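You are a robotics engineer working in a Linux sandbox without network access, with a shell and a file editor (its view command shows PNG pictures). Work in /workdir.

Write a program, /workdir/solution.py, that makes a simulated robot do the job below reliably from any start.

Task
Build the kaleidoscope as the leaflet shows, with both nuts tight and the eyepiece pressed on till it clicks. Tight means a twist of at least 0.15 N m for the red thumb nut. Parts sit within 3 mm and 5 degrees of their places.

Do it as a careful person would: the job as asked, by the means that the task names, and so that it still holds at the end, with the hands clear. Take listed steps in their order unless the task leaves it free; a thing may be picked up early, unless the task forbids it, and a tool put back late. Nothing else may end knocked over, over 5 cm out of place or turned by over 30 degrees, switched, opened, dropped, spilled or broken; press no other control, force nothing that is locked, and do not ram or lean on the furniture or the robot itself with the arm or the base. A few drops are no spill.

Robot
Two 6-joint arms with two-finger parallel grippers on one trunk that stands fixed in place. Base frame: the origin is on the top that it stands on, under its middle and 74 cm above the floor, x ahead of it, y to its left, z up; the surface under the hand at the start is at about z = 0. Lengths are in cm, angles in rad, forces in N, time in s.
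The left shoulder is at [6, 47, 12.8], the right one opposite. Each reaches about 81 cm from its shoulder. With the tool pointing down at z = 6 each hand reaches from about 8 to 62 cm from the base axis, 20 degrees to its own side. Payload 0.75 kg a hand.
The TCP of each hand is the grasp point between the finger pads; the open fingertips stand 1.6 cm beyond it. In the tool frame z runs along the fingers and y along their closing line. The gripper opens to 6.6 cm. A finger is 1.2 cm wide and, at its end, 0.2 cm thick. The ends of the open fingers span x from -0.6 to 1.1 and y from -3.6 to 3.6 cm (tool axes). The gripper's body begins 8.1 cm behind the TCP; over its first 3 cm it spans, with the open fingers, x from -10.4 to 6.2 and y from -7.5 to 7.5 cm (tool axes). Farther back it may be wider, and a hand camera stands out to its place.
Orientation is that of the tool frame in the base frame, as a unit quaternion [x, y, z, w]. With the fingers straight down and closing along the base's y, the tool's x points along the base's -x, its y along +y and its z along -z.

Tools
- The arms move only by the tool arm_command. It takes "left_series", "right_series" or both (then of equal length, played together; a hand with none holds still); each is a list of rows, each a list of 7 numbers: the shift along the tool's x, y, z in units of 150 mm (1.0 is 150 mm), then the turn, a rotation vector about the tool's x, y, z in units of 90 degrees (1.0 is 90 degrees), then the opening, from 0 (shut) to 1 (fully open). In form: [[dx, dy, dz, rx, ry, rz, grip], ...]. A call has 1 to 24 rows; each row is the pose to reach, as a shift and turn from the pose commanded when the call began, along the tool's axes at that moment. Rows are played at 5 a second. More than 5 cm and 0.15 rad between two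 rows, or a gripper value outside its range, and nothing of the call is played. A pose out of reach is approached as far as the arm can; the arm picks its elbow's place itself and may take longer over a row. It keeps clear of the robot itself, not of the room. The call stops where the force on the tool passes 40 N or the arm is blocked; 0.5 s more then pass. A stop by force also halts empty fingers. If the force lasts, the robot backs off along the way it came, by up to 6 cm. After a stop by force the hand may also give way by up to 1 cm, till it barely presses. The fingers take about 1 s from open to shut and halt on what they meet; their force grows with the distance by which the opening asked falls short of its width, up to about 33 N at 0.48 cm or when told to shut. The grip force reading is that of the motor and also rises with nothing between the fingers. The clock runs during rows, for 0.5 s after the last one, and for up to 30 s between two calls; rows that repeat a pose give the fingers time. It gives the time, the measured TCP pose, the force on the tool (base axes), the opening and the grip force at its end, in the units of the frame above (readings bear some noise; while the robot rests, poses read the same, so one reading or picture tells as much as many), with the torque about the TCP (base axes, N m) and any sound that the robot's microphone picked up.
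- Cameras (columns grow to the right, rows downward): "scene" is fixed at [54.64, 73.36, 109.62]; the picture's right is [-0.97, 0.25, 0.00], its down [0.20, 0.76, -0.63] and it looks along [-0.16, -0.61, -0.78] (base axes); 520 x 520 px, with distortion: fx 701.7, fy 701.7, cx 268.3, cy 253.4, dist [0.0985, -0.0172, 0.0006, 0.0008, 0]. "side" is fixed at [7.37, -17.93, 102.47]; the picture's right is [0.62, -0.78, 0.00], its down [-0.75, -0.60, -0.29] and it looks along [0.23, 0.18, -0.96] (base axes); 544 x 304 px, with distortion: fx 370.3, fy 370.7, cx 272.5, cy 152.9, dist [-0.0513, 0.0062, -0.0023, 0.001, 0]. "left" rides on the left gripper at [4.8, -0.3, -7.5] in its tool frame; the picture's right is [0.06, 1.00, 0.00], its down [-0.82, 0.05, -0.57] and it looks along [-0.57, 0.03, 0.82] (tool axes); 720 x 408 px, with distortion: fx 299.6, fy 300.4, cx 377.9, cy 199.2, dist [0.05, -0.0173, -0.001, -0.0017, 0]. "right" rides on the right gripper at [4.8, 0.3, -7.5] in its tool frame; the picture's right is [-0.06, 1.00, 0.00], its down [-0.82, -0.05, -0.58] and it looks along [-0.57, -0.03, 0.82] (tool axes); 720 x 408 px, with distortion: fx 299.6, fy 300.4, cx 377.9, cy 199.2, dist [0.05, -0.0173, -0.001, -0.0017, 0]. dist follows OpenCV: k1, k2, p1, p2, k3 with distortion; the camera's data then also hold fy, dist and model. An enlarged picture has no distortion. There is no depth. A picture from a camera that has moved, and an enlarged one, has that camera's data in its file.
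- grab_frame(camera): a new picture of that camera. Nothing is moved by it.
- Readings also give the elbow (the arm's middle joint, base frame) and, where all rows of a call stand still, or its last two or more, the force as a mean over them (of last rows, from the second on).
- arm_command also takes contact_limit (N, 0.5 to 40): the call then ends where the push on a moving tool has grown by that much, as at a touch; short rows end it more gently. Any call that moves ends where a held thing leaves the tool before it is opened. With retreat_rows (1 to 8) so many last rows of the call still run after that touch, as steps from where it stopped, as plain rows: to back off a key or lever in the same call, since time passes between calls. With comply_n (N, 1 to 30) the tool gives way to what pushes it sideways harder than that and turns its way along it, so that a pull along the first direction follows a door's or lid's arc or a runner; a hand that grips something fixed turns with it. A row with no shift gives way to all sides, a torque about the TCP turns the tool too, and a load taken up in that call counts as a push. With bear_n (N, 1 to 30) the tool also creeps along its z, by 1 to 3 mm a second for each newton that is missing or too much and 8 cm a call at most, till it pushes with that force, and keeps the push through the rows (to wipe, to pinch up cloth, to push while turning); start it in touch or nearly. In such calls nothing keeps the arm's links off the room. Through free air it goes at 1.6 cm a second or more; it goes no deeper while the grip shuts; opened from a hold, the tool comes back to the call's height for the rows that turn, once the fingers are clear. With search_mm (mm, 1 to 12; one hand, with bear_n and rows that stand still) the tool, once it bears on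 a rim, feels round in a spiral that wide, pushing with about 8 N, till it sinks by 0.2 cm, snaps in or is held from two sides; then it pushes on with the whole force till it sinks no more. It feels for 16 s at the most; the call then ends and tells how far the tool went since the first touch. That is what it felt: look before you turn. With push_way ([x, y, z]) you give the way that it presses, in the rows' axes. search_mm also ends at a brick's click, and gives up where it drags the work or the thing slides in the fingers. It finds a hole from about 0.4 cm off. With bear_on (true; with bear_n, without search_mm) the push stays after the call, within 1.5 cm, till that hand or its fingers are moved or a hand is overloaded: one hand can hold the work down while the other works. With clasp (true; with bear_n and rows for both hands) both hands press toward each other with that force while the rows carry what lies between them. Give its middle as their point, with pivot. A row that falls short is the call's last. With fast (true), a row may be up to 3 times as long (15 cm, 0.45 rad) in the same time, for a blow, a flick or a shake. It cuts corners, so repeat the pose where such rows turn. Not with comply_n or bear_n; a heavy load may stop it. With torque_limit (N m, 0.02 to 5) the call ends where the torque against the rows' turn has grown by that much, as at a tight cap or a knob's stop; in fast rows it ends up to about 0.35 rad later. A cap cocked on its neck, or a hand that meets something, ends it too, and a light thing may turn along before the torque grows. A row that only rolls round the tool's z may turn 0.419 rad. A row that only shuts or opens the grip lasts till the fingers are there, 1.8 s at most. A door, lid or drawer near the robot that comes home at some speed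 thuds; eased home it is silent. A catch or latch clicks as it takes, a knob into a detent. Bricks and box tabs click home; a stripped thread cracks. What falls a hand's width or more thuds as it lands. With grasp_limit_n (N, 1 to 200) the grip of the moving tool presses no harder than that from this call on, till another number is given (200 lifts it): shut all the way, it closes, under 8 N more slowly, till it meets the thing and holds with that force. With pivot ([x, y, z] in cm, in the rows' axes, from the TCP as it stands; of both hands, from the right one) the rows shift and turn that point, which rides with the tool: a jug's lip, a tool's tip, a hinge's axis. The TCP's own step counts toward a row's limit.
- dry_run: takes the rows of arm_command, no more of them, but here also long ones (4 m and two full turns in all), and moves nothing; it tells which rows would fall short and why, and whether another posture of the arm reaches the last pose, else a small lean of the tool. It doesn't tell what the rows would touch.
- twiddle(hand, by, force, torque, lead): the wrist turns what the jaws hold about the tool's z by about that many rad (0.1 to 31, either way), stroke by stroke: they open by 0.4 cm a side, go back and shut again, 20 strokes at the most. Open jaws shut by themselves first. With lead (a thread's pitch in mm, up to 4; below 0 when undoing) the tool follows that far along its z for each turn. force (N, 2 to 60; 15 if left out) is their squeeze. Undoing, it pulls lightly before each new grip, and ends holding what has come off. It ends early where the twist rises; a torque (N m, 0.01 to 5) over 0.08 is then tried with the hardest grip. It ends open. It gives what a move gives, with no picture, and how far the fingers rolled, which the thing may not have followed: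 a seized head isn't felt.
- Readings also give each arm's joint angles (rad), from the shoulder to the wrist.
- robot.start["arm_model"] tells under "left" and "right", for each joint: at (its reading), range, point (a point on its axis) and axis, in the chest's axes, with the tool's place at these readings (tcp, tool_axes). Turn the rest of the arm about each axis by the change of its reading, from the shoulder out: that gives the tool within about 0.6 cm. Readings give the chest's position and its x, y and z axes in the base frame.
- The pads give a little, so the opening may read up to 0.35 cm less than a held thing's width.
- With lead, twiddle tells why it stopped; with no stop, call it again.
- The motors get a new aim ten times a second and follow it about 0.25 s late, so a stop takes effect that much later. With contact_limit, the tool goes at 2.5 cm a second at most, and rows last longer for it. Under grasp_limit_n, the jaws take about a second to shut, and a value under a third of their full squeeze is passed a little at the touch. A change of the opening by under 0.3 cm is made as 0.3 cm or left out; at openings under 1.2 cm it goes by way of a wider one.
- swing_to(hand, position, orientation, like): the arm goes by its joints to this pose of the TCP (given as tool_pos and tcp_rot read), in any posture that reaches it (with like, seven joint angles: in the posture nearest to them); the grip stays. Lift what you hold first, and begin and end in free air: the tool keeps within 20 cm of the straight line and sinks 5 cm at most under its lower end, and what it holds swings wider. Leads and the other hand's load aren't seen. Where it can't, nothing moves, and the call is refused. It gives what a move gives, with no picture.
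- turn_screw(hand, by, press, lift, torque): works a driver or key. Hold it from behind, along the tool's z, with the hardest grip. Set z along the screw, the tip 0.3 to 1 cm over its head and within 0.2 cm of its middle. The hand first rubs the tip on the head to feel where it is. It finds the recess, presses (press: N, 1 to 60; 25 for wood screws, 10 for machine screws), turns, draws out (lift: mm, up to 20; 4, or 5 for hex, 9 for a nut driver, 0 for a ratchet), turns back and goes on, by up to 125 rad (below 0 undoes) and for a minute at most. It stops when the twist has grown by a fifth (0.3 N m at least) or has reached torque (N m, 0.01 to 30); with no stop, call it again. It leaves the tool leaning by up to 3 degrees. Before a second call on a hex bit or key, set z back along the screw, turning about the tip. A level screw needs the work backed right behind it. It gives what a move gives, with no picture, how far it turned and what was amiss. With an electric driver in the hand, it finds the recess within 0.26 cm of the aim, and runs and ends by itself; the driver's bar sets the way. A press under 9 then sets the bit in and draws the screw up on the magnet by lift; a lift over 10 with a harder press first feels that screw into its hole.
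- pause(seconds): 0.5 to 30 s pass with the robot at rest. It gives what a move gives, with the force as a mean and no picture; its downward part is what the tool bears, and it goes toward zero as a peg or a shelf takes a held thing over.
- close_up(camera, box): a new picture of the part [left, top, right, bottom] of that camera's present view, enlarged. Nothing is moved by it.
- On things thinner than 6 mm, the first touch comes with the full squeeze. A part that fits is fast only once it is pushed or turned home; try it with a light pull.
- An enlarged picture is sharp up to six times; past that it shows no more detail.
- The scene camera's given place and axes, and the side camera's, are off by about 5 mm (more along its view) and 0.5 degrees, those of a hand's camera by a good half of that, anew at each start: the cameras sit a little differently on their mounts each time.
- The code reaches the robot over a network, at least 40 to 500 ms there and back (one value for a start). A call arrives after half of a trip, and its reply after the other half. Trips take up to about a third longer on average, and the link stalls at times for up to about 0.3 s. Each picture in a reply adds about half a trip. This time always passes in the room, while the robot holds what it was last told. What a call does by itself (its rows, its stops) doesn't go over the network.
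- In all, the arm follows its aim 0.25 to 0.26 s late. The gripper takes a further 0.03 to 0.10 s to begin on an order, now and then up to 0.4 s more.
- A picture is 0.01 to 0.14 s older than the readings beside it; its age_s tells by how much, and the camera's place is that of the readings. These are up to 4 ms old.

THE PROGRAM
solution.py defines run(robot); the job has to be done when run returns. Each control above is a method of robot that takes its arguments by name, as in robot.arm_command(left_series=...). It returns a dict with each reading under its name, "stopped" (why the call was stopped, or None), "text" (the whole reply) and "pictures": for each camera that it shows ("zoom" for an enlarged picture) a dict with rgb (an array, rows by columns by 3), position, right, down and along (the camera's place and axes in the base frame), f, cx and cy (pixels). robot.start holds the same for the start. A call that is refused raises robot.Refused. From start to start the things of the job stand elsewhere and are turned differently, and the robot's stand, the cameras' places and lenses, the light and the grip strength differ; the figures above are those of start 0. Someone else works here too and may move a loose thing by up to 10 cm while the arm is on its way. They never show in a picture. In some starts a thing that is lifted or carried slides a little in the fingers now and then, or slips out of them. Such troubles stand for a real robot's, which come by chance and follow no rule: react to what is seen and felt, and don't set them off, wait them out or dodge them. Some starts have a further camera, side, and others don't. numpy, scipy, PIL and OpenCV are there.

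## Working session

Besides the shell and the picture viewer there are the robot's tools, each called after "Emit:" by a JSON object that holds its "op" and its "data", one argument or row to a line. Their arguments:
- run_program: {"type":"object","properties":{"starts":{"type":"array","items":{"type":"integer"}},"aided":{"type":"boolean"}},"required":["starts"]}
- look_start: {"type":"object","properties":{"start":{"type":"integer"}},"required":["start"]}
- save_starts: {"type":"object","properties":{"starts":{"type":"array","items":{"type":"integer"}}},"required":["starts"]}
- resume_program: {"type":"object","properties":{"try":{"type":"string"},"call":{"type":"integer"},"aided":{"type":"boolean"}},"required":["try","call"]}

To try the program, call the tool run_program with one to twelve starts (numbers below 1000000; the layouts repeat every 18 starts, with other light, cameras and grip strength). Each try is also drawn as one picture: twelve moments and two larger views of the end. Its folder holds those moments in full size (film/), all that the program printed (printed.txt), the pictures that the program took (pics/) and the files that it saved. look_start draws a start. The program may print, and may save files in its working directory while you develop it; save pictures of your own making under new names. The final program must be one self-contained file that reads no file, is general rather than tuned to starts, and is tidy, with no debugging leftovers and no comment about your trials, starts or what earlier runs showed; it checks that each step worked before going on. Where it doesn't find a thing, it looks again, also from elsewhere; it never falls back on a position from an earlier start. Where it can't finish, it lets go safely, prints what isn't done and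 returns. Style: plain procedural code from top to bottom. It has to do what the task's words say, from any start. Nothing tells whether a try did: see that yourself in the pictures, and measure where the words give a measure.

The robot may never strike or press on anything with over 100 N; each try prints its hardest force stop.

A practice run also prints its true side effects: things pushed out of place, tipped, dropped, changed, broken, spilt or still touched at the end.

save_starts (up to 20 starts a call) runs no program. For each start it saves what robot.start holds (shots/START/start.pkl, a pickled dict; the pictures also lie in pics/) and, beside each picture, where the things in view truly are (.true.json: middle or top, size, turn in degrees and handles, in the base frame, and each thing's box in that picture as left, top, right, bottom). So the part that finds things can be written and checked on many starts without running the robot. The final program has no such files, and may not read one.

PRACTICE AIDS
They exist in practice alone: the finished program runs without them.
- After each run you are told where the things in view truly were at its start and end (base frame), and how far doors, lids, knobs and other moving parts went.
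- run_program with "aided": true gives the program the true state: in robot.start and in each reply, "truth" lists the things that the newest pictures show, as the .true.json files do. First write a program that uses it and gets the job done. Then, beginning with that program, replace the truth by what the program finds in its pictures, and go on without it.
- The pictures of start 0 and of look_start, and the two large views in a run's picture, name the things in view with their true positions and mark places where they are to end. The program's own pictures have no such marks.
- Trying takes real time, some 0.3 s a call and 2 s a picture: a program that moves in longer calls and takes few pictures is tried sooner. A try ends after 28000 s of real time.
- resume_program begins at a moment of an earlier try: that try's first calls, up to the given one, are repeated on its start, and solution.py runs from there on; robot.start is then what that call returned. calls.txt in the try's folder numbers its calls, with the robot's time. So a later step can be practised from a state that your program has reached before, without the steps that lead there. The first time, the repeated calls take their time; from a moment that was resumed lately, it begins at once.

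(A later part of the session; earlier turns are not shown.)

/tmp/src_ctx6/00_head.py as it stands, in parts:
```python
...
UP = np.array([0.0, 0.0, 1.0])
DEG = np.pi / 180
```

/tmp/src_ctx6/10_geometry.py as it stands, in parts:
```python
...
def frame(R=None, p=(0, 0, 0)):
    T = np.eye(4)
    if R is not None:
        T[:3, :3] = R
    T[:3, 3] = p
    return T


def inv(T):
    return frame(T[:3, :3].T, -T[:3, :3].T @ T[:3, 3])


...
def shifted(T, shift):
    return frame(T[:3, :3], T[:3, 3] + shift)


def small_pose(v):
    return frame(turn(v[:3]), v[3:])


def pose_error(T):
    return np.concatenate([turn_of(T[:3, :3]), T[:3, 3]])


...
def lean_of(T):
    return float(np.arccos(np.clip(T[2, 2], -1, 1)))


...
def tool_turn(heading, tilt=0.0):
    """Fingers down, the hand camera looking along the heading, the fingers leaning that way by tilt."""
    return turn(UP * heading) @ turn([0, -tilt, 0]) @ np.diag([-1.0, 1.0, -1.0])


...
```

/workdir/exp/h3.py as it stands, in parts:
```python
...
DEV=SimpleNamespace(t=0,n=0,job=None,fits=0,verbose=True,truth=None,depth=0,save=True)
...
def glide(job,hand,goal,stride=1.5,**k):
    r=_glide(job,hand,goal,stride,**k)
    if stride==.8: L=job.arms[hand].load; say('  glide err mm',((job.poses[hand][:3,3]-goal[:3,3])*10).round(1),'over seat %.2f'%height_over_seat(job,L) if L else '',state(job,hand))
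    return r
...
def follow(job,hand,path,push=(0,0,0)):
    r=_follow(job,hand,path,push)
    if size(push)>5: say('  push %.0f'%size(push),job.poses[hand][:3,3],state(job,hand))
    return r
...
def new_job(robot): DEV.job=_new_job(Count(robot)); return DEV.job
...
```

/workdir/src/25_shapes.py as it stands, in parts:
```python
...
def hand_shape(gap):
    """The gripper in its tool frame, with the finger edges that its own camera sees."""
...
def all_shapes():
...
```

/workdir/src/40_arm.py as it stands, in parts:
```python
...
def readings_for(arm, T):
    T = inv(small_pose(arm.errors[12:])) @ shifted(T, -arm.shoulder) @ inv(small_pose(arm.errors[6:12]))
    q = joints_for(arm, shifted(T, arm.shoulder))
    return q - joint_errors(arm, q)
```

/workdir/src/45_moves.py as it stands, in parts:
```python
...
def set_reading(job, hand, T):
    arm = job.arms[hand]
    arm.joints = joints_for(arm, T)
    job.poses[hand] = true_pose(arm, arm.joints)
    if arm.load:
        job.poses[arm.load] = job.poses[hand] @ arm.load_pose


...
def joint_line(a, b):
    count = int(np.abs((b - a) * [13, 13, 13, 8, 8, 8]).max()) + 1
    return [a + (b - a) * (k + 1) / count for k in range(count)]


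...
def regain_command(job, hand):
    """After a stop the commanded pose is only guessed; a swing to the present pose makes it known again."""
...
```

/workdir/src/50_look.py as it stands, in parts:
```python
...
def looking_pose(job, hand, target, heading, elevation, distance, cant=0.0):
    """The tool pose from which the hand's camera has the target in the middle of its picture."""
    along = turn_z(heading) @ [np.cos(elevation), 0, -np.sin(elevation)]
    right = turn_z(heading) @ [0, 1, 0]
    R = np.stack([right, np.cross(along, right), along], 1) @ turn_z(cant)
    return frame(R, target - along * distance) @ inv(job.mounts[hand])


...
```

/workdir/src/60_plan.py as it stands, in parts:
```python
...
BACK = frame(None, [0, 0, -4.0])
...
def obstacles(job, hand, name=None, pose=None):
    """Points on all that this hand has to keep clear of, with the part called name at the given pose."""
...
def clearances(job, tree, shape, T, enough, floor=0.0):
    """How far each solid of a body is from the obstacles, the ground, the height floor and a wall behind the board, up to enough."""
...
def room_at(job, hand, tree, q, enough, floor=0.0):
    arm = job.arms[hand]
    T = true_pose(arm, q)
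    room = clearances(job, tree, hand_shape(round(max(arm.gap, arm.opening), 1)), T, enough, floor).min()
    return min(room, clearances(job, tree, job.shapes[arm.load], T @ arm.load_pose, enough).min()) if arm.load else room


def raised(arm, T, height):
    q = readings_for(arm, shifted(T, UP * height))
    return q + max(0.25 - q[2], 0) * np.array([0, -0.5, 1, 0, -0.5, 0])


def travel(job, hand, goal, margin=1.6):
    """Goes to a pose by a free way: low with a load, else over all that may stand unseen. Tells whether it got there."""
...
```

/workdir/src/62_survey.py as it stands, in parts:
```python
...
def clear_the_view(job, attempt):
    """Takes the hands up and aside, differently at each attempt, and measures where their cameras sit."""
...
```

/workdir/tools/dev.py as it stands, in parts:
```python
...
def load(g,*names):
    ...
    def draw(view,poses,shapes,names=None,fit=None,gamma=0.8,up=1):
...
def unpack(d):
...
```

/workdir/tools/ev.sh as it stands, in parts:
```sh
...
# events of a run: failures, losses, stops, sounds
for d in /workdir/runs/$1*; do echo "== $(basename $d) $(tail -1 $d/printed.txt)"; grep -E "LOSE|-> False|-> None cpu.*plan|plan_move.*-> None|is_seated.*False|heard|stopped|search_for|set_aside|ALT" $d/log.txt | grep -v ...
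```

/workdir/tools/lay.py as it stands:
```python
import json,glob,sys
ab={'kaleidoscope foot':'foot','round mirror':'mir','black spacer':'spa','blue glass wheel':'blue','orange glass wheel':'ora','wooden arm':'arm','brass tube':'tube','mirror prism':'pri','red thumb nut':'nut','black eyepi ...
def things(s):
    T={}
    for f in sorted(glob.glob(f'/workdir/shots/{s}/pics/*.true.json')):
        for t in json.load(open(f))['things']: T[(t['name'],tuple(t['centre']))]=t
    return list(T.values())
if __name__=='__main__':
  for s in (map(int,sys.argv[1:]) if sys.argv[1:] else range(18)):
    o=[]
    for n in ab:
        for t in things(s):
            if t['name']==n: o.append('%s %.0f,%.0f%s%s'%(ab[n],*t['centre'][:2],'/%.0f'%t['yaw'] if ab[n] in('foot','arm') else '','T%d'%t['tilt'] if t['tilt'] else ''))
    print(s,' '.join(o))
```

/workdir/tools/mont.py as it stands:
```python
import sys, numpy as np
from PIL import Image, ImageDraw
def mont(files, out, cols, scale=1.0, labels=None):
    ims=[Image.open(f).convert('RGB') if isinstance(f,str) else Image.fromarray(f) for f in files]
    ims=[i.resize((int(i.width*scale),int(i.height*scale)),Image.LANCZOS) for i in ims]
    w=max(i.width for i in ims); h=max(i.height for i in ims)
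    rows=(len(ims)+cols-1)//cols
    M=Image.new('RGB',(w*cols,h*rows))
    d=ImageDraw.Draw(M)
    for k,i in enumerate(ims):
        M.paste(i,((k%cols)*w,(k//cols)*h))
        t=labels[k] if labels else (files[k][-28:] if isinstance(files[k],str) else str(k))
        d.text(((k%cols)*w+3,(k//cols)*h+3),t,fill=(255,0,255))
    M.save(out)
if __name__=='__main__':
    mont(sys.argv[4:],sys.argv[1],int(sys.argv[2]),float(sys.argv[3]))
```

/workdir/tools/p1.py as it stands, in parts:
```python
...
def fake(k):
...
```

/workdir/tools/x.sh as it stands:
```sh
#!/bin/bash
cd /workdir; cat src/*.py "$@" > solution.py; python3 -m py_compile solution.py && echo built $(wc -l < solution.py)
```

```bash
cd /workdir && sed -n '/plan_move tube/,$p' runs/021_start13/log.txt | cut -c1-200 | sed 's/ cpu.*//' | grep -v "look_round\|best_pose\|search_for\|pick_up" | head -20
```

```text
1014 #591    plan_move tube -> right lean 60 cost 3.0 open 5.3 place None
1026 #595      sight d59 right 1  tube 0.80/36 mm[ 1.  -0.9  1. ] deg[-0.2 -0.3 -0. ]
1033 #601       settle False 5 [-1.3 -2.   5.7]
1036 #604     LOSE tube [ 25.45 -34.71   2.6 ] truth ([24.4, -40.2, 2.0], -9.0, 93, [-1.4, 5.4])
1094 #631    plan_move tube -> right lean 60 cost 3.1 open 5.3 place None
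1105 #635      sight d62 right 1  tube 0.81/36 mm[ 1.2 -0.7  1.6] deg[-0.1 -0.2 -0. ]
1113 #641       settle False 5 [-0.9  0.5  5.3]
1116 #644     LOSE tube [ 25.44 -34.7    2.6 ] truth ([24.4, -40.2, 2.0], -9.0, 93, [-1.4, 5.4])
1173 #671    plan_move tube -> right lean 60 cost 3.8 open 5.3 place None
1178 #673      sight d65 right 1  tube 0.79/35 mm[ 1.3 -2.3  0.7] deg[-0.2  0.7  0. ]
1186 #679       settle False 5 [-2.1  0.6  5.5]
1189 #682     LOSE tube [ 25.44 -34.82   2.56] truth ([24.4, -40.2, 2.0], -9.0, 93, [-1.4, 5.4])
1241 #708    plan_move tube -> right lean 60 cost 3.3 open 5.3 place None
1252 #712      sight d68 right 1  tube 0.81/36 mm[ 1.3 -1.   0.9] deg[-0.  -0.2 -0. ]
1260 #718       settle False 5 [-1.7 -0.7  6.2]
1263 #721     LOSE tube [ 25.45 -34.69   2.59] truth ([24.4, -40.2, 2.0], -9.0, 93, [-1.4, 5.4])
1319 #746    plan_move tube -> right lean 60 cost 3.2 open 5.3 place None
1330 #750      sight d71 right 1  tube 0.81/35 mm[ 0.9 -0.9  1.1] deg[-0.1 -0.1 -0. ]
1338 #756       settle False 5 [-2.5 -0.4  6.3]
1341 #759     LOSE tube [ 25.43 -34.72   2.61] truth ([24.4, -40.2, 2.0], -9.0, 93, [-1.4, 5.4])
```

View /workdir/runs/021_start13/film/05_1036s.png

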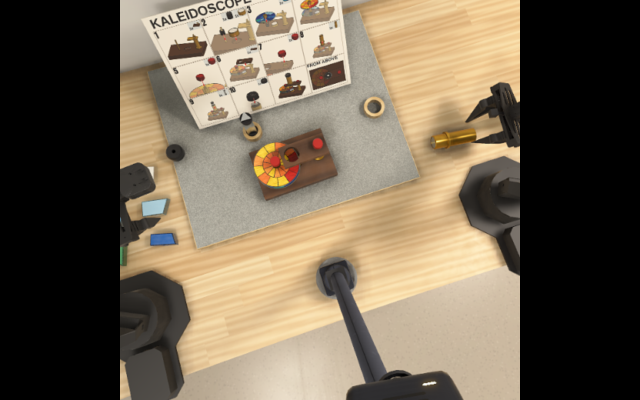

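```bash
cd /workdir && cat > /tmp/a.py <<'E'
from dev import *
load(globals(),'00','10','20','25','30','40','45','50')
shapes=all_shapes(); ims=[]
for n,k in ((59,0),(62,0),(61,-1),(61,-2)):
    d=pickle.load(open(glob.glob('/workdir/runs/021_start13/d%03d_*'%n)[0],'rb'))
    v=unpack(d['views'][k]); P=d.get('after',d.get('poses'))
    im=draw(v,P,shapes,(['tube'] if 'tube' in P else []))
    ims.append(im)
    if 'tube' in P: print(P['tube'], P['right'], lean_of(P['tube'])/DEG)
mont(ims,'/workdir/view/sv.png',2,1)
E
./py /tmp/a.py
```

```text
[[  0.011   0.995  -0.102  25.452]
 [  0.053  -0.102  -0.993 -34.711]
 [ -0.999   0.006  -0.053   2.6  ]
 [  0.      0.      0.      1.   ]] [[  0.076   0.995   0.06   24.394]
 [  0.831  -0.097   0.548 -43.449]
 [  0.551   0.008  -0.834   6.351]
 [  0.      0.      0.      1.   ]] 93.06094752447538
[[  0.002   0.995  -0.102  25.442]
 [  0.055  -0.102  -0.993 -34.703]
 [ -0.999  -0.003  -0.055   2.602]
 [  0.      0.      0.      1.   ]] [[  0.083   0.995   0.061  24.5  ]
 [  0.827  -0.103   0.553 -43.537]
 [  0.556   0.004  -0.831   6.763]
 [  0.      0.      0.      1.   ]] 93.12936321645232
```

```bash
cd /workdir && for k in 2 4 5 8 11 12 14; do echo == $k; grep -B2 -A1 "settle False" runs/021_start$k/log.txt | sed 's/foot [0-9.]*\/[0-9]* mm[^|]*|//; s/ cpu.*//; s/  */ /g; s/the commanded pose is now the measured one//; s/arm_command//; s/deg\[.*//' | cut -c1-130 | head -28; done
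```

```text
== 2
 703 #409 roll 5.60 went 3.99 in 2.9s [ 2. -1.9 -0.6] F [2.0, -1.2, 1.3] T [0.05, -0.01, -0.21] gap 2.31
 707 #413 sight d39 left 2 axle nut 0.75/28 mm[-0.1 0.3 -0.6] 
 713 #419 settle False 5 [-0.4 -0.7 3.4]
 715 #421 push 6 [35.1 0.78 11.81] F [1.1, -2.0, 4.4] T [-0.11, 0.19, 0.01] gap 2.27
== 4
 736 #418 roll 5.60 went 4.48 in 3.2s [-1.7 -0.2 -0.6] F [1.8, -2.2, 3.5] T [0.07, 0.12, -0.08] gap 2.24
 740 #422 sight d43 left 2 axle nut 0.82/29 mm[-1.6 1. -0.7] 
 742 #423 settle False 0 [-0.4 0.6 9.2]
 744 #425 push 6 [35.34 4.92 12.44] F [3.6, -3.8, 1.3] T [-0.03, -0.01, -0.13] gap 2.2
== 5
== 8
 368 #167 plan_move spacer -> left lean 15 cost 2.1 open 3.5 place None
 372 #169 sight d12 left 1 spacer 0.89/7 mm[-0.1 0.3 0. ] 
 380 #175 settle False 5 [-0.1 -3.8 5.5]
 383 #178 LOSE spacer [29.33 22.18 0.15] truth ([30.2, 21.9, 0.9], -85.0, 0, [0.0, 1.8])
--
 427 #202 plan_move spacer -> left lean 15 cost 2.4 open 3.5 place None
 435 #205 sight d15 left 1 spacer 0.75/11 mm[-1.7 0.6 -0.3] 
 443 #211 settle False 5 [ 0.3 3.4 -2.9]
 446 #214 LOSE spacer [29.18 22.26 0.07] truth ([30.2, 21.9, 0.9], -85.0, 0, [0.0, 1.8])
--
 498 #240 plan_move spacer -> left lean 15 cost 2.7 open 3.5 place None
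 502 #242 sight d18 left 1 spacer 0.90/11 mm[-0.1 0.4 0.2] 
 509 #248 settle False 5 [-1.3 -4.1 5.8]
 512 #251 LOSE spacer [29.31 22.18 0.13] truth ([30.2, 21.9, 0.9], -85.0, 0, [0.0, 1.8])
--
 553 #274 plan_move spacer -> left lean 15 cost 3.0 open 3.5 place None
 561 #277 sight d21 left 1 spacer 0.74/11 mm[-1.5 0.8 0.1] 
 568 #283 settle False 5 [ 0.7 1.8 -3.1]
 571 #286 LOSE spacer [29.2 22.27 0.1 ] truth ([30.2, 21.9, 0.9], -85.0, 0, [0.0, 1.8])
--
1081 #587 roll 5.60 went 4.32 in 3.2s [-6.1 4. -0.6] F [-3.4, -1.2, -0.9] T [0.14, -0.1, -0.14] gap 2.14
1085 #591 sight d54 right 2 axle nut 0.81/19 mm[-0.2 -0.1 -0.7] 
1087 #592 settle False 0 [ 5.2 -2.6 10.1]
1089 #594 push 6 [35.39 -4.73 12.43] F [2.7, 5.6, 2.2] T [-0.15, 0.05, -0.09] gap 2.23
== 11
 504 #265 pick_up orange wheel right lean 15 cost 3.1 open 3.7 place None -> True
 514 #271 sight d25 right 3 orange wheel 0.85/73 mm[ 0.1 2. -0.1] 
 516 #272 settle False 0 [ 0.9 -0.9 -9.7]
 517 #273 glide err mm [ 0.7 -0.5 -4.5] over seat 1.89 F [3.1, 8.7, -0.4] T [-0.16, 0.13, 0.01] gap 1.88
--
 770 #450 pick_up post nut left lean 15 cost 1.9 open 4.1 place None -> True
 783 #457 sight d46 left 3 post nut 0.75/33 mm[ 1.1 -0.4 1.7] 
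 790 #463 settle False 5 [-0.9 0.3 -3.3]
 792 #464 glide err mm [-0.5 -0.1 1.5] over seat 0.42 F [3.5, -8.3, 3.4] T [0.21, 0.13, 0.01] gap 2.3
--
 903 #538 roll 5.60 went 4.95 in 3.4s [-7.5 6.6 -0.2] F [-0.8, 5.5, 0.9] T [0.09, -0.1, -0.33] gap 2.04
 908 #542 sight d56 right 2 post nut 0.80/22 mm[-3.7 -1.5 -0.8] 
 914 #548 settle False 5 [ 1.8 -1.4 2.1]
 917 #550 push 6 [29.42 -6.81 13.77] F [0.3, 2.9, 6.1] T [-0.03, -0.01, -0.16] gap 2.3
== 12
== 14
 576 #295 pick_up orange wheel right lean 0 cost 2.2 open 3.7 place None -> True
 586 #301 sight d26 right 3 orange wheel 0.87/72 mm[ 1.1 1.4 -0.6] 
 593 #307 settle False 5 [ 0.2 -0.7 -2.9]
 594 #308 glide err mm [-0.6 0.2 -2.2] over seat 2.12 F [6.4, 8.8, 0.8] T [-0.14, 0.06, 0.04] gap 1.93
--
 664 #359 mount_part axle nut -> True
 682 #366 sight d33 right 2 axle nut 0.79/27 mm[-0.3 0.9 0.4] 
 689 #372 settle False 5 [ 0.4 -1.1 -3.2]
 695 #375 roll 5.60 went 5.59 in 3.5s [ 0.4 -0.4 -0.9] F [6.0, 8.1, 7.0] T [-0.05, -0.01, 0.01] gap 2.25
 700 #379 sight d34 right 2 axle nut 0.78/22 mm[ 0.2 0. -0.8] 
 708 #385 settle False 5 [-0.6 -2.4 -1.7]
 712 #387 roll 5.60 went 5.59 in 3.5s [ 1.1 -1. -0.8] F [-6.8, -11.7, -0.2] T [0.13, 0.08, 0.03] gap 2.28
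--
 774 #430 roll 5.60 went 5.59 in 3.5s [ 0.7 0. -1. ] F [-1.7, -3.0, 0.6] T [0.15, -0.04, -0.01] gap 2.23
 778 #434 sight d39 right 2 axle nut 0.78/22 mm[-0.3 -0.2 -1. ] 
 786 #440 settle False 5 [-1.6 -1.6 -2.1]
 791 #442 !  ['stopped in row 13 (right hand): the torque grew by the amount asked; ']
 791 #442 roll 5.60 went 4.64 in 3.4s [ 3.8 -1. -0.8] F [0.9, 2.2, -0.3] T [-0.09, -0.02, -0.19] gap 2.28
 795 #446 sight d40 right 2 axle nut 0.83/21 mm[-0. 0.2 -0.7] 
 797 #447 settle False 0 [ 0.8 -1.1 10. ]
 799 #449 push 6 [35.63 -1.29 12.39] F [-0.6, -0.2, -0.2] T [0.0, -0.19, -0.22] gap 2.23
```

```bash
cd /workdir && grep -c . runs/021_start8/log.txt; grep "!" runs/021_start8/log.txt | head -3 | cut -c1-200; grep "!" runs/021_start13/log.txt | cut -c1-160 | head -8; cat > exp/e30.py <<'E'

def run(robot):
    job=new_job(robot)
    clear_the_view(job,0)
    hand='left'; arm=job.arms[hand]
    A=frame(tool_turn(-.5),[30,22,25]); 
    follow(job,hand,joint_line(arm.joints,readings_for(arm,A)))
    B=shifted(A,[0,0,4.]); rng=np.random.default_rng(1)
    def rep(tag):
        q=readings_for(arm,A); e=pose_error(inv(A)@job.poses[hand]); print(tag,(e[3:]*10).round(1),(e[:3]/DEG).round(2),'joints',((arm.joints-q)/DEG).round(2))
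    for k in range(61):
        if k%6: glide(job,hand,B@small_pose(rng.normal(0,1,6)*[.1,.1,.1,3,3,1]),4)
        else: glide(job,hand,B,4)
        glide(job,hand,A,4)
        if k%6==0: rep(k)
    for k in range(3):
        arm.command_known=False; t=DEV.t; p=job.poses[hand]; regain_command(job,hand); print('swing',DEV.t-t,((job.poses[hand]-p)[:3,3]*10).round(1))
        glide(job,hand,B,4); glide(job,hand,A,4); rep('after swing')
E
tools/x.sh exp/h3.py exp/e30.py
```

```text
318
 672 #335        ! arm_command ['the left tool went since the first touch: [-0.1, 0.36, -6.73]', 'stopped in row 1 (left hand): it sank and bears again, or is held from two sides; the commanded pose i
 707 #357        ! arm_command ['stopped in row 6 (right hand): the held thing left the tool; the commanded pose is now the measured one']
 855 #439        ! arm_command ['the left tool went since the first touch: [-0.05, 0.09, -4.78]', 'stopped in row 1 (left hand): it sank and bears again, or is held from two sides; the commanded pose 
 448 #214        ! arm_command ['the left tool went since the first touch: [0.05, -0.12, -0.18]', 'stopped in row 1 (left hand): it sank and bears again, or is 
 610 #310        ! arm_command ['the left tool went since the first touch: [-0.03, 0.02, -0.23]', 'stopped in row 1 (left hand): it sank and bears again, or is 
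 731 #383       ! arm_command ['stopped in row 13 (left hand): the torque grew by the amount asked; the commanded pose is now the measured one']
 980 #560       ! arm_command ['stopped in row 13 (right hand): the torque grew by the amount asked; the commanded pose is now the measured one']
built 2046
```

Emit:
{"op": "run_program", "data": {
  "starts": [8,13],
  "aided": true
}}

```text
start 8: the program ran to its end; ended at 199 s after 138 calls; force stops 0; side effects: none; picture: runs/022_start8/film.png
truly, at the start (base frame, cm): kaleidoscope foot middle [36.0, -9.0, 6.8], turned -90.0 degrees; round mirror middle [27.5, -23.3, 2.0], turned 71.0 degrees; black spacer middle [30.2, 21.9, 0.9], turned -85.0 degrees; blue glass wheel middle [38.5, 10.0, 2.0], turned -90.0 degrees; orange glass wheel middle [30.5, -38.7, 2.0], turned 12.0 degrees; wooden arm middle [47.0, -22.0, 1.7], turned -90.0 degrees; brass tube middle [44.5, -51.1, 2.0], turned -165.0 degrees; mirror prism middle [47.5, -1.0, 6.9], turned -90.0 degrees; red thumb nut middle [40.4, 20.8, 1.9], turned 23.0 degrees; red thumb nut middle [38.6, -25.5, 1.9], turned 8.0 degrees; black eyepiece middle [48.0, 16.5, 2.2], turned -90.0 degrees; kaleidoscope board middle [47.5, -9.0, 1.6], turned -90.0 degrees; blue glass block middle [35.8, 27.7, 1.1], turned -100.0 degrees; blue glass block middle [27.5, 27.8, 1.1], turned 75.0 degrees; white glass block middle [44.8, 28.3, 1.1], turned -105.0 degrees; kaleidoscope leaflet middle [62.2, -9.0, 14.3], turned -90.0 degrees
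truly, at the end (base frame, cm): kaleidoscope foot middle [36.0, -9.0, 6.8], turned -90.0 degrees; round mirror middle [27.5, -23.3, 2.0], turned 71.0 degrees; black spacer middle [30.2, 21.9, 0.9], turned -85.0 degrees; blue glass wheel middle [38.5, 10.0, 2.0], turned -90.0 degrees; orange glass wheel middle [30.5, -38.7, 2.0], turned 12.0 degrees; wooden arm middle [47.0, -22.0, 1.7], turned -90.0 degrees; brass tube middle [44.5, -51.1, 2.0], turned -165.0 degrees; mirror prism middle [47.5, -1.0, 6.9], turned -90.0 degrees; red thumb nut middle [40.4, 20.8, 1.9], turned 23.0 degrees; red thumb nut middle [38.6, -25.5, 1.9], turned 8.0 degrees; black eyepiece middle [48.0, 16.5, 2.2], turned -90.0 degrees; blue glass block middle [27.5, 27.8, 1.1], turned 75.0 degrees; blue glass block middle [35.8, 27.7, 1.1], turned -100.0 degrees; white glass block middle [44.8, 28.3, 1.1], turned -105.0 degrees; blue glass block middle [35.6, 38.5, 1.1], turned -30.0 degrees; green glass block middle [27.2, 39.3, 1.1], turned -15.0 degrees
0 [ 0.1 -0.1 -0.2] [-0.02 -0.01 -0.05] joints [-0.04 -0.01 -0.03  0.02  0.05 -0.08]
6 [ 0.5 -0.1  1.2] [-0.1   0.13 -0.05] joints [-0.07  0.01  0.21  0.06 -0.06 -0.11]
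12 [-0.1 -0.3  1.6] [-0.13  0.02  0.06] joints [-0.11  0.06  0.23  0.12 -0.23 -0.04]
18 [-0.6 -0.4  0.9] [-0.1   0.13 -0.05] joints [-0.07  0.23 -0.1   0.06  0.03 -0.11]
24 [-1.7 -0.6  1. ] [0.12 0.08 0.06] joints [ 0.07  0.37 -0.24 -0.14 -0.09  0.13]
30 [-0.9 -0.1  2.7] [-0.07  0.25 -0.16] joints [ 0.03  0.31  0.15 -0.   -0.2  -0.13]
36 [ 0.3 -0.7 -0.7] [ 0.09 -0.03 -0.16] joints [-0.07 -0.04 -0.09 -0.08  0.07 -0.24]
42 [-0.  -0.6 -0.2] [ 0.23  0.05 -0.16] joints [ 0.04  0.03 -0.08 -0.24  0.03 -0.13]
48 [-1.6  0.3  1.3] [-0.02 -0.   -0.05] joints [ 0.12  0.25 -0.05  0.02 -0.2   0.07]
54 [-1.4 -0.3  2.7] [-0.04  0.36  0.17] joints [ 0.05  0.47 -0.04 -0.07 -0.08  0.22]
60 [0.1 1.3 1.9] [-0.01 -0.    0.31] joints [ 0.19 -0.11  0.49  0.02 -0.37  0.5 ]
swing 0.8999999999999773 [-0.   0.  -0.1]
after swing [ 0.3 -2.7  0.5] [0.01 0.11 0.17] joints [-0.42  0.17 -0.1  -0.04  0.04 -0.25]
swing 0.8999999999999773 [-0.2  0.5 -0.6]
after swing [-0.8 -0.5  0.4] [-0.04  0.36  0.17] joints [-0.01  0.41 -0.41 -0.07  0.35  0.16]
swing 0.8999999999999773 [ 0.1 -0.1 -0.2]
after swing [-1.  -0.4 -0.9] [ 0.01  0.11 -0.16] joints [ 0.    0.28 -0.51 -0.04  0.32 -0.16]

start 13: the program ran to its end; ended at 205 s after 138 calls; force stops 0; side effects: none; picture: runs/022_start13/film.png
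truly, at the start (base frame, cm): kaleidoscope foot middle [31.0, 1.0, 6.8], turned -90.0 degrees; round mirror middle [42.8, -0.2, 2.0], turned 73.0 degrees; black spacer middle [18.1, 14.2, 1.9], turned 45.0 degrees; blue glass wheel middle [33.5, 20.0, 2.0], turned -90.0 degrees; orange glass wheel middle [25.0, -18.0, 2.0], turned -90.0 degrees; wooden arm middle [42.0, -12.0, 1.7], turned -90.0 degrees; brass tube middle [24.4, -40.2, 2.0], turned -9.0 degrees; mirror prism middle [42.5, 9.0, 6.9], turned -90.0 degrees; red thumb nut middle [19.5, -7.3, 1.9], turned -150.0 degrees; red thumb nut middle [15.4, 8.5, 1.2], turned -89.0 degrees; black eyepiece middle [43.2, 29.5, 2.2], turned -86.0 degrees; kaleidoscope board middle [42.5, 1.0, 1.6], turned -90.0 degrees; kaleidoscope leaflet middle [57.2, 1.0, 14.3], turned -90.0 degrees; blue glass block middle [30.8, 37.7, 1.1], turned -100.0 degrees; blue glass block middle [22.5, 37.8, 1.1], turned 75.0 degrees; white glass block middle [39.8, 38.3, 1.1], turned -105.0 degrees
truly, at the end (base frame, cm): kaleidoscope foot middle [31.0, 1.0, 6.8], turned -90.0 degrees; round mirror middle [42.8, -0.2, 2.0], turned 73.0 degrees; black spacer middle [18.1, 14.2, 1.9], turned 45.0 degrees; blue glass wheel middle [33.5, 20.0, 2.0], turned -90.0 degrees; orange glass wheel middle [25.0, -18.0, 2.0], turned -90.0 degrees; wooden arm middle [42.0, -12.0, 1.7], turned -90.0 degrees; brass tube middle [24.4, -40.2, 2.0], turned -9.0 degrees; mirror prism middle [42.5, 9.0, 6.9], turned -90.0 degrees; red thumb nut middle [19.5, -7.3, 1.9], turned -150.0 degrees; red thumb nut middle [15.4, 8.5, 1.2], turned -89.0 degrees; black eyepiece middle [43.2, 29.5, 2.2], turned -86.0 degrees; blue glass block middle [30.8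, 37.7, 1.1], turned -100.0 degrees; blue glass block middle [22.5, 37.8, 1.1], turned 75.0 degrees; white glass block middle [39.8, 38.3, 1.1], turned -105.0 degrees; kaleidoscope board middle [42.5, 1.0, 1.6], turned -90.0 degrees; blue glass block middle [30.6, 48.5, 1.1], turned -30.0 degrees
0 [-0.8 -0.4 -0.2] [-0.07  0.25  0.06] joints [-0.03  0.34 -0.44 -0.    0.36  0.03]
6 [ 0.6 -0.3  0.2] [-0.16 -0.09  0.06] joints [-0.17 -0.12  0.17  0.18 -0.09 -0.1 ]
12 [-0.1 -0.6 -0. ] [0.26 0.16 0.06] joints [ 0.09  0.11 -0.13 -0.3   0.1   0.13]
18 [0.3 0.1 0.7] [0.04 0.22 0.06] joints [ 0.06  0.05  0.06 -0.1   0.08  0.11]
24 [-0.5  0.1  0.6] [-0.02 -0.    0.06] joints [ 0.03  0.07  0.02  0.02 -0.09  0.09]
30 [ 0.2  0.4 -0.9] [-0.02 -0.    0.17] joints [ 0.05 -0.04 -0.13  0.02  0.17  0.22]
36 [-0.5 -0.2  0.8] [-0.05 -0.12  0.06] joints [-0.06  0.03  0.11  0.08 -0.24  0.01]
42 [-0.1  0.3  1.6] [-0.05 -0.12  0.06] joints [ 0.   -0.07  0.39  0.08 -0.41  0.07]
48 [-1.1  0.9  0.2] [-0.07  0.25 -0.05] joints [ 0.19  0.32 -0.34 -0.01  0.28  0.14]
54 [-0.3  0.4  0.7] [-0.16 -0.09  0.06] joints [-0.02 -0.01  0.14  0.18 -0.16  0.06]
60 [-0.6 -0.   1. ] [ 0.12  0.08 -0.05] joints [ 0.1   0.13  0.03 -0.14 -0.12  0.05]
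swing 1.0 [-0.   0.1  0. ]
after swing [-0.3  0.1 -0.1] [-0.02 -0.01 -0.05] joints [ 0.02  0.06 -0.09  0.02  0.04 -0.02]
swing 0.9000000000000057 [-0.   0.  -0.1]
after swing [-0.4  0.3 -0.5] [-0.02 -0.01 -0.05] joints [ 0.05  0.06 -0.17  0.02  0.11  0.  ]
swing 1.0 [ 0.2 -0.2 -0.1]
after swing [-0.5  0.2 -0.8] [ 0.01  0.11 -0.05] joints [ 0.08  0.16 -0.35 -0.04  0.28  0.03]
```

```bash
cd /workdir && cat > /tmp/a.py <<'E'
from p1 import *
job=fake(9)
d=pickle.load(open(glob.glob('/workdir/runs/021_start9/d048_*')[0],'rb'))
P=d['after']
for n in P:
    if n in job.shapes: job.poses[n]=P[n]
set_reading(job,'left',P['left'])
H=shifted(P['right']@inv(BACK),UP*3.5)
set_reading(job,'right',H); arm=job.arms['right']; arm.opening=arm.gap=4.1
print(arm.joints,H, lean_of(P['post nut'])/DEG)
job.poses.pop('post nut')
tree=obstacles(job,'right')
print(room_at(job,'right',tree,arm.joints,1.6))
for r in (0,3,7,12,18):
    a=raised(arm,H,r); print(r,a,[round(room_at(job,'right',tree,q,1.6),2) for q in joint_line(arm.joints,a)+[a]])
print(clearances(job,tree,hand_shape(4.1),H,3))
E
./py /tmp/a.py
```

```text
[ 1.505  0.46   1.689 -0.586  0.779  1.424] [[-0.793 -0.454  0.406 16.664]
 [-0.381  0.89   0.25  -3.399]
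 [-0.475  0.044 -0.879  6.282]
 [ 0.     0.     0.     1.   ]] 26.90553659127688
1.6
0 [ 1.505  0.459  1.679 -0.584  0.78   1.424] [np.float64(1.6), np.float64(1.6)]
3 [ 1.505  0.409  1.637 -0.538  0.857  1.357] [np.float64(1.6), np.float64(1.6)]
7 [ 1.505  0.355  1.567 -0.49   0.965  1.28 ] [np.float64(1.6), np.float64(1.6), np.float64(1.6)]
12 [ 1.505  0.309  1.454 -0.448  1.106  1.197] [np.float64(1.6), np.float64(1.6), np.float64(1.6), np.float64(1.6), np.float64(1.6)]
18 [ 1.505  0.288  1.28  -0.415  1.283  1.109] [np.float64(1.6), np.float64(1.42), np.float64(1.24), np.float64(1.34), np.float64(1.59), np.float64(1.6), np.float64(1.6)]
[3.    3.    3.    3.    2.601 2.086 3.    3.   ]
```

```bash
cd /workdir && cat >> /tmp/a.py <<'E'
import __main__
follow=lambda *a,**k:{'stopped':None}
arm.command_known=True
goal=looking_pose(job,'right',job.poses["foot"][:3, 3] + UP * 7, 80*DEG, 33 * DEG, 44)
print(goal[:3,3],travel(job,'right',goal), P['left'][:3,3])
print(arm.limits)
E
./py /tmp/a.py | tail -8; grep -A12 "LOSE post nut" runs/021_start9/log.txt | cut -c1-150 | head -30; tail -3 runs/021_start9/log.txt | cut -c1-150
```

```text
 [ 0.     0.     0.     1.   ]] 26.90553659127688
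1.6
0 [ 1.505  0.459  1.679 -0.584  0.78   1.424] [np.float64(1.6), np.float64(1.6)]
3 [ 1.505  0.409  1.637 -0.538  0.857  1.357] [np.float64(1.6), np.float64(1.6)]
7 [ 1.505  0.355  1.567 -0.49   0.965  1.28 ] [np.float64(1.6), np.float64(1.6), np.float64(1.6)]
12 [ 1.505  0.309  1.454 -0.448  1.106  1.197] [np.float64(1.6), np.float64(1.6), np.float64(1.6), np.float64(1.6), np.float64(1.6)]
18 [ 1.505  0.288  1.28  -0.415  1.283  1.109] [np.float64(1.6), np.float64(1.42), np.float64(1.24), np.float64(1.34), np.float64(1.59), np.float64(1.6), np.float64(1.6)]
[3.    3.    3.    3.    2.601 2.086 3.    3.   ]
1018 #517     LOSE post nut [16.93 -2.64  3.83] truth ([16.4, -6.2, 1.2], 130.0, 90, [-0.1, 2.5])
1018 #517    set_aside right post nut -> None cpu 0.9
1018 #517     travel right [ 25.43 -27.61  27.17] -> False cpu 0.2
1029 #524     travel right [  9.14 -14.54  18.37] 2.5 -> False cpu 0.2
1029 #524     travel right [22.03 -9.   17.99] 2.5 -> False cpu 0.2
1029 #524     travel right [ 25.43 -27.61  27.17] -> False cpu 0.2
1029 #524     look_round d49 5
1029 #524     travel right [ 25.43 -27.61  27.17] -> False cpu 0.2
1029 #528     travel right [ 21.85 -11.29  19.04] 2.5 -> False cpu 0.2
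1029 #528     travel right [23.57 -7.34 18.59] 2.5 -> False cpu 0.2
1029 #528     travel right [ 25.43 -27.61  27.17] -> False cpu 0.2
1029 #528     look_round d50 4
1029 #528       best_pose post nut 0.78 [16.63 -5.9   1.52] lean 91
--
1029 #529     LOSE post nut [17.32 -5.33  1.53] truth ([16.4, -6.2, 1.2], 130.0, 90, [-0.1, 2.5])
1029 #529    pick_up post nut right lean 60 cost 4.2 open 3.2 place None -> False cpu 0.2
1029 #529     travel right [ 25.43 -27.61  27.17] -> False cpu 0.2
1029 #533     travel right [17.96  2.37 18.87] 2.5 -> False cpu 0.2
1029 #533     travel right [11.96 -2.44 19.73] 2.5 -> False cpu 0.1
1029 #533     travel right [ 28.51 -15.27  19.75] 2.5 -> False cpu 0.2
1029 #533     travel right [ 25.43 -27.61  27.17] -> False cpu 0.2
1029 #533     look_round d51 4
1029 #533     travel right [ 25.43 -27.61  27.17] -> False cpu 0.2
1029 #537     travel right [ 20.8 -10.5  18.5] 2.5 -> False cpu 0.2
1029 #537     travel right [21.81 -5.39 18.98] 2.5 -> False cpu 0.2
1029 #537     travel right [ 25.43 -27.61  27.17] -> False cpu 0.2
1029 #537     look_round d52 4
--
1029 #538     LOSE post nut [17.32 -5.33  1.53] truth ([16.4, -6.2, 1.2], 130.0, 90, [-0.1, 2.5])
1029 #538    pick_up post nut right lean 60 cost 4.5 open 3.2 place None -> False cpu 0.2
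1162 #636   mount_part post nut -> False cpu 61.1
1162 #636  do_step post nut -> False cpu 61.1
1162 #636  travel right [ 25.43 -27.61  27.17] -> False cpu 0.1Traceback (most recent call last):
  File "/tmp/a.py", line 21, in <module>
    print(goal[:3,3],travel(job,'right',goal), P['left'][:3,3])
                     ~~~~~~^^^^^^^^^^^^^^^^^^
  File "/workdir/src/60_plan.py", line 72, in travel
    return not follow(job, hand, up + across + down)["stopped"]
               ~~~~~~^^^^^^^^^^^^^^^^^^^^^^^^^^^^^^^
  File "/workdir/src/45_moves.py", line 58, in follow
    reply = play(job, hand, [pose_error(inv(arm.command) @ T) for T in commands[first:first + 20]])
  File "/workdir/src/45_moves.py", line 33, in play
    reply = take_readings(job, job.robot.arm_command(**{hand + "_series": rows}, **options))
                               ^^^^^^^^^
AttributeError: 'types.SimpleNamespace' object has no attribute 'robot'
```

View /workdir/runs/021_start9/film.png

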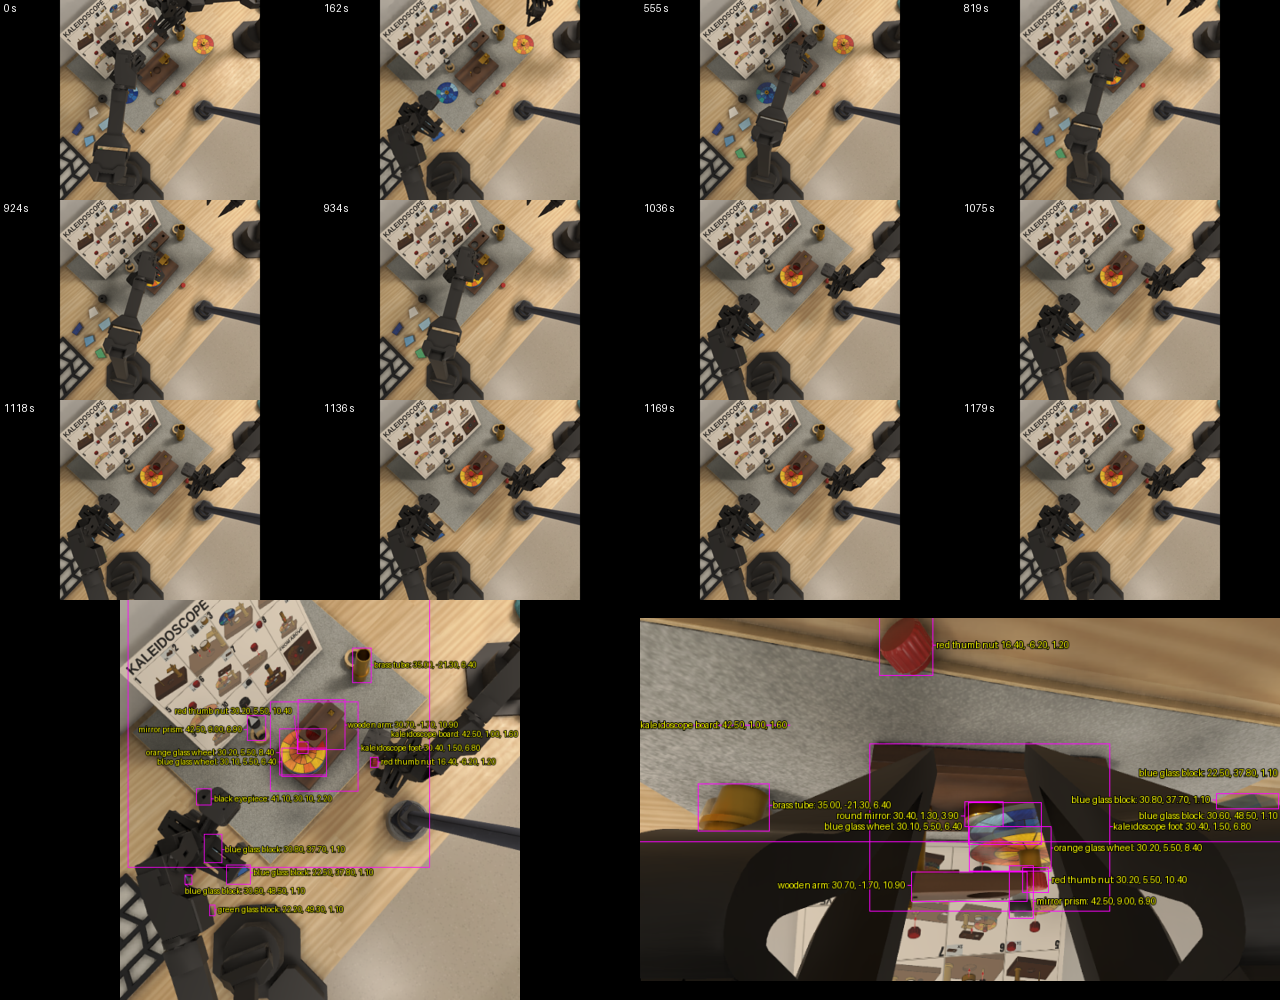

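```bash
cd /workdir && cat > /tmp/a.py <<'E'
from p1 import *
import p1
job=fake(9)
d=pickle.load(open(glob.glob('/workdir/runs/021_start9/d048_*')[0],'rb'))
d2=pickle.load(open(glob.glob('/workdir/runs/021_start9/d049_*')[0],'rb'))
P=d2['poses']
for n in P:
    if n in job.shapes: job.poses[n]=P[n]
job.poses.pop('post nut')
print(d['after']['right'],P['right'],P['left'][:3,3], {n:P[n][:3,3] for n in P if n in job.shapes})
set_reading(job,'left',P['left'])
for H in (P['right'],P['right']@inv(BACK)):
  set_reading(job,'right',H); arm=job.arms['right']; arm.opening=arm.gap=3.2
  tree=obstacles(job,'right')
  print(arm.joints,clearances(job,tree,hand_shape(3.2),H,3))
  for r in (0,3,7,12,18):
    a=raised(arm,H,r); print(r,a,np.array([round(room_at(job,'right',tree,q,1.6),2) for q in joint_line(arm.joints,a)+[a]]))
E
./py /tmp/a.py
```

```text
[[-0.793 -0.454  0.406 15.041]
 [-0.381  0.89   0.25  -4.399]
 [-0.475  0.044 -0.879  6.299]
 [ 0.     0.     0.     1.   ]] [[-0.855 -0.278  0.438 14.526]
 [-0.241  0.96   0.14  -3.165]
 [-0.46   0.014 -0.888 10.072]
 [ 0.     0.     0.     1.   ]] [25.392 30.767 26.683] {'foot': array([30.73 ,  1.652,  1.017]), 'board': array([42.857,  1.005,  0.   ]), 'leaflet': array([42.857,  1.005,  0.   ]), 'orange wheel': array([30.48 ,  5.657,  7.436]), 'blue wheel': array([30.447,  5.662,  5.416]), 'arm': array([30.993, -1.522, 10.24 ]), 'tube': array([ 35.264, -21.14 ,   1.143]), 'axle nut': array([30.471,  5.623,  9.477]), 'eyepiece': array([41.484, 30.278,  1.002]), 'prism': array([42.776,  9.039,  1.051]), 'spacer': array([30.506,  5.631,  3.61 ]), 'mirror': array([30.75 ,  1.469,  2.961])}
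[ 1.577  0.465  1.53  -0.528  1.058  1.542] [ 3.     3.     3.     3.     1.249 -1.243  0.905  3.   ]
0 [ 1.577  0.464  1.52  -0.526  1.058  1.542] [-1.24 -1.24]
3 [ 1.577  0.427  1.466 -0.503  1.137  1.491] [-1.24 -1.24]
7 [ 1.577  0.392  1.377 -0.48   1.246  1.428] [-1.35 -1.24 -1.24]
12 [ 1.577  0.37   1.239 -0.461  1.388  1.353] [-1.32 -1.37 -1.61 -1.24 -1.24]
18 [ 1.577  0.381  1.023 -0.452  1.572  1.262] [-1.51 -1.32 -1.16 -1.03 -1.06 -1.37 -1.23 -1.23]
[ 1.535  0.535  1.555 -0.558  0.957  1.561] [ 3.     3.     3.     3.     3.    -0.412  2.108  3.   ]
0 [ 1.535  0.534  1.545 -0.556  0.957  1.561] [-0.41 -0.41]
3 [ 1.535  0.489  1.502 -0.527  1.032  1.507] [-0.14 -0.14]
7 [ 1.535  0.441  1.43  -0.495  1.137  1.441] [ 0.03 -0.51 -0.51]
12 [ 1.535  0.402  1.313 -0.468  1.274  1.364] [-0.22  0.13 -0.15 -0.41 -0.41]
18 [ 1.535  0.39   1.13  -0.449  1.45   1.275] [-0.2  -0.29 -0.05 -0.35 -0.03  0.14  0.14]
```

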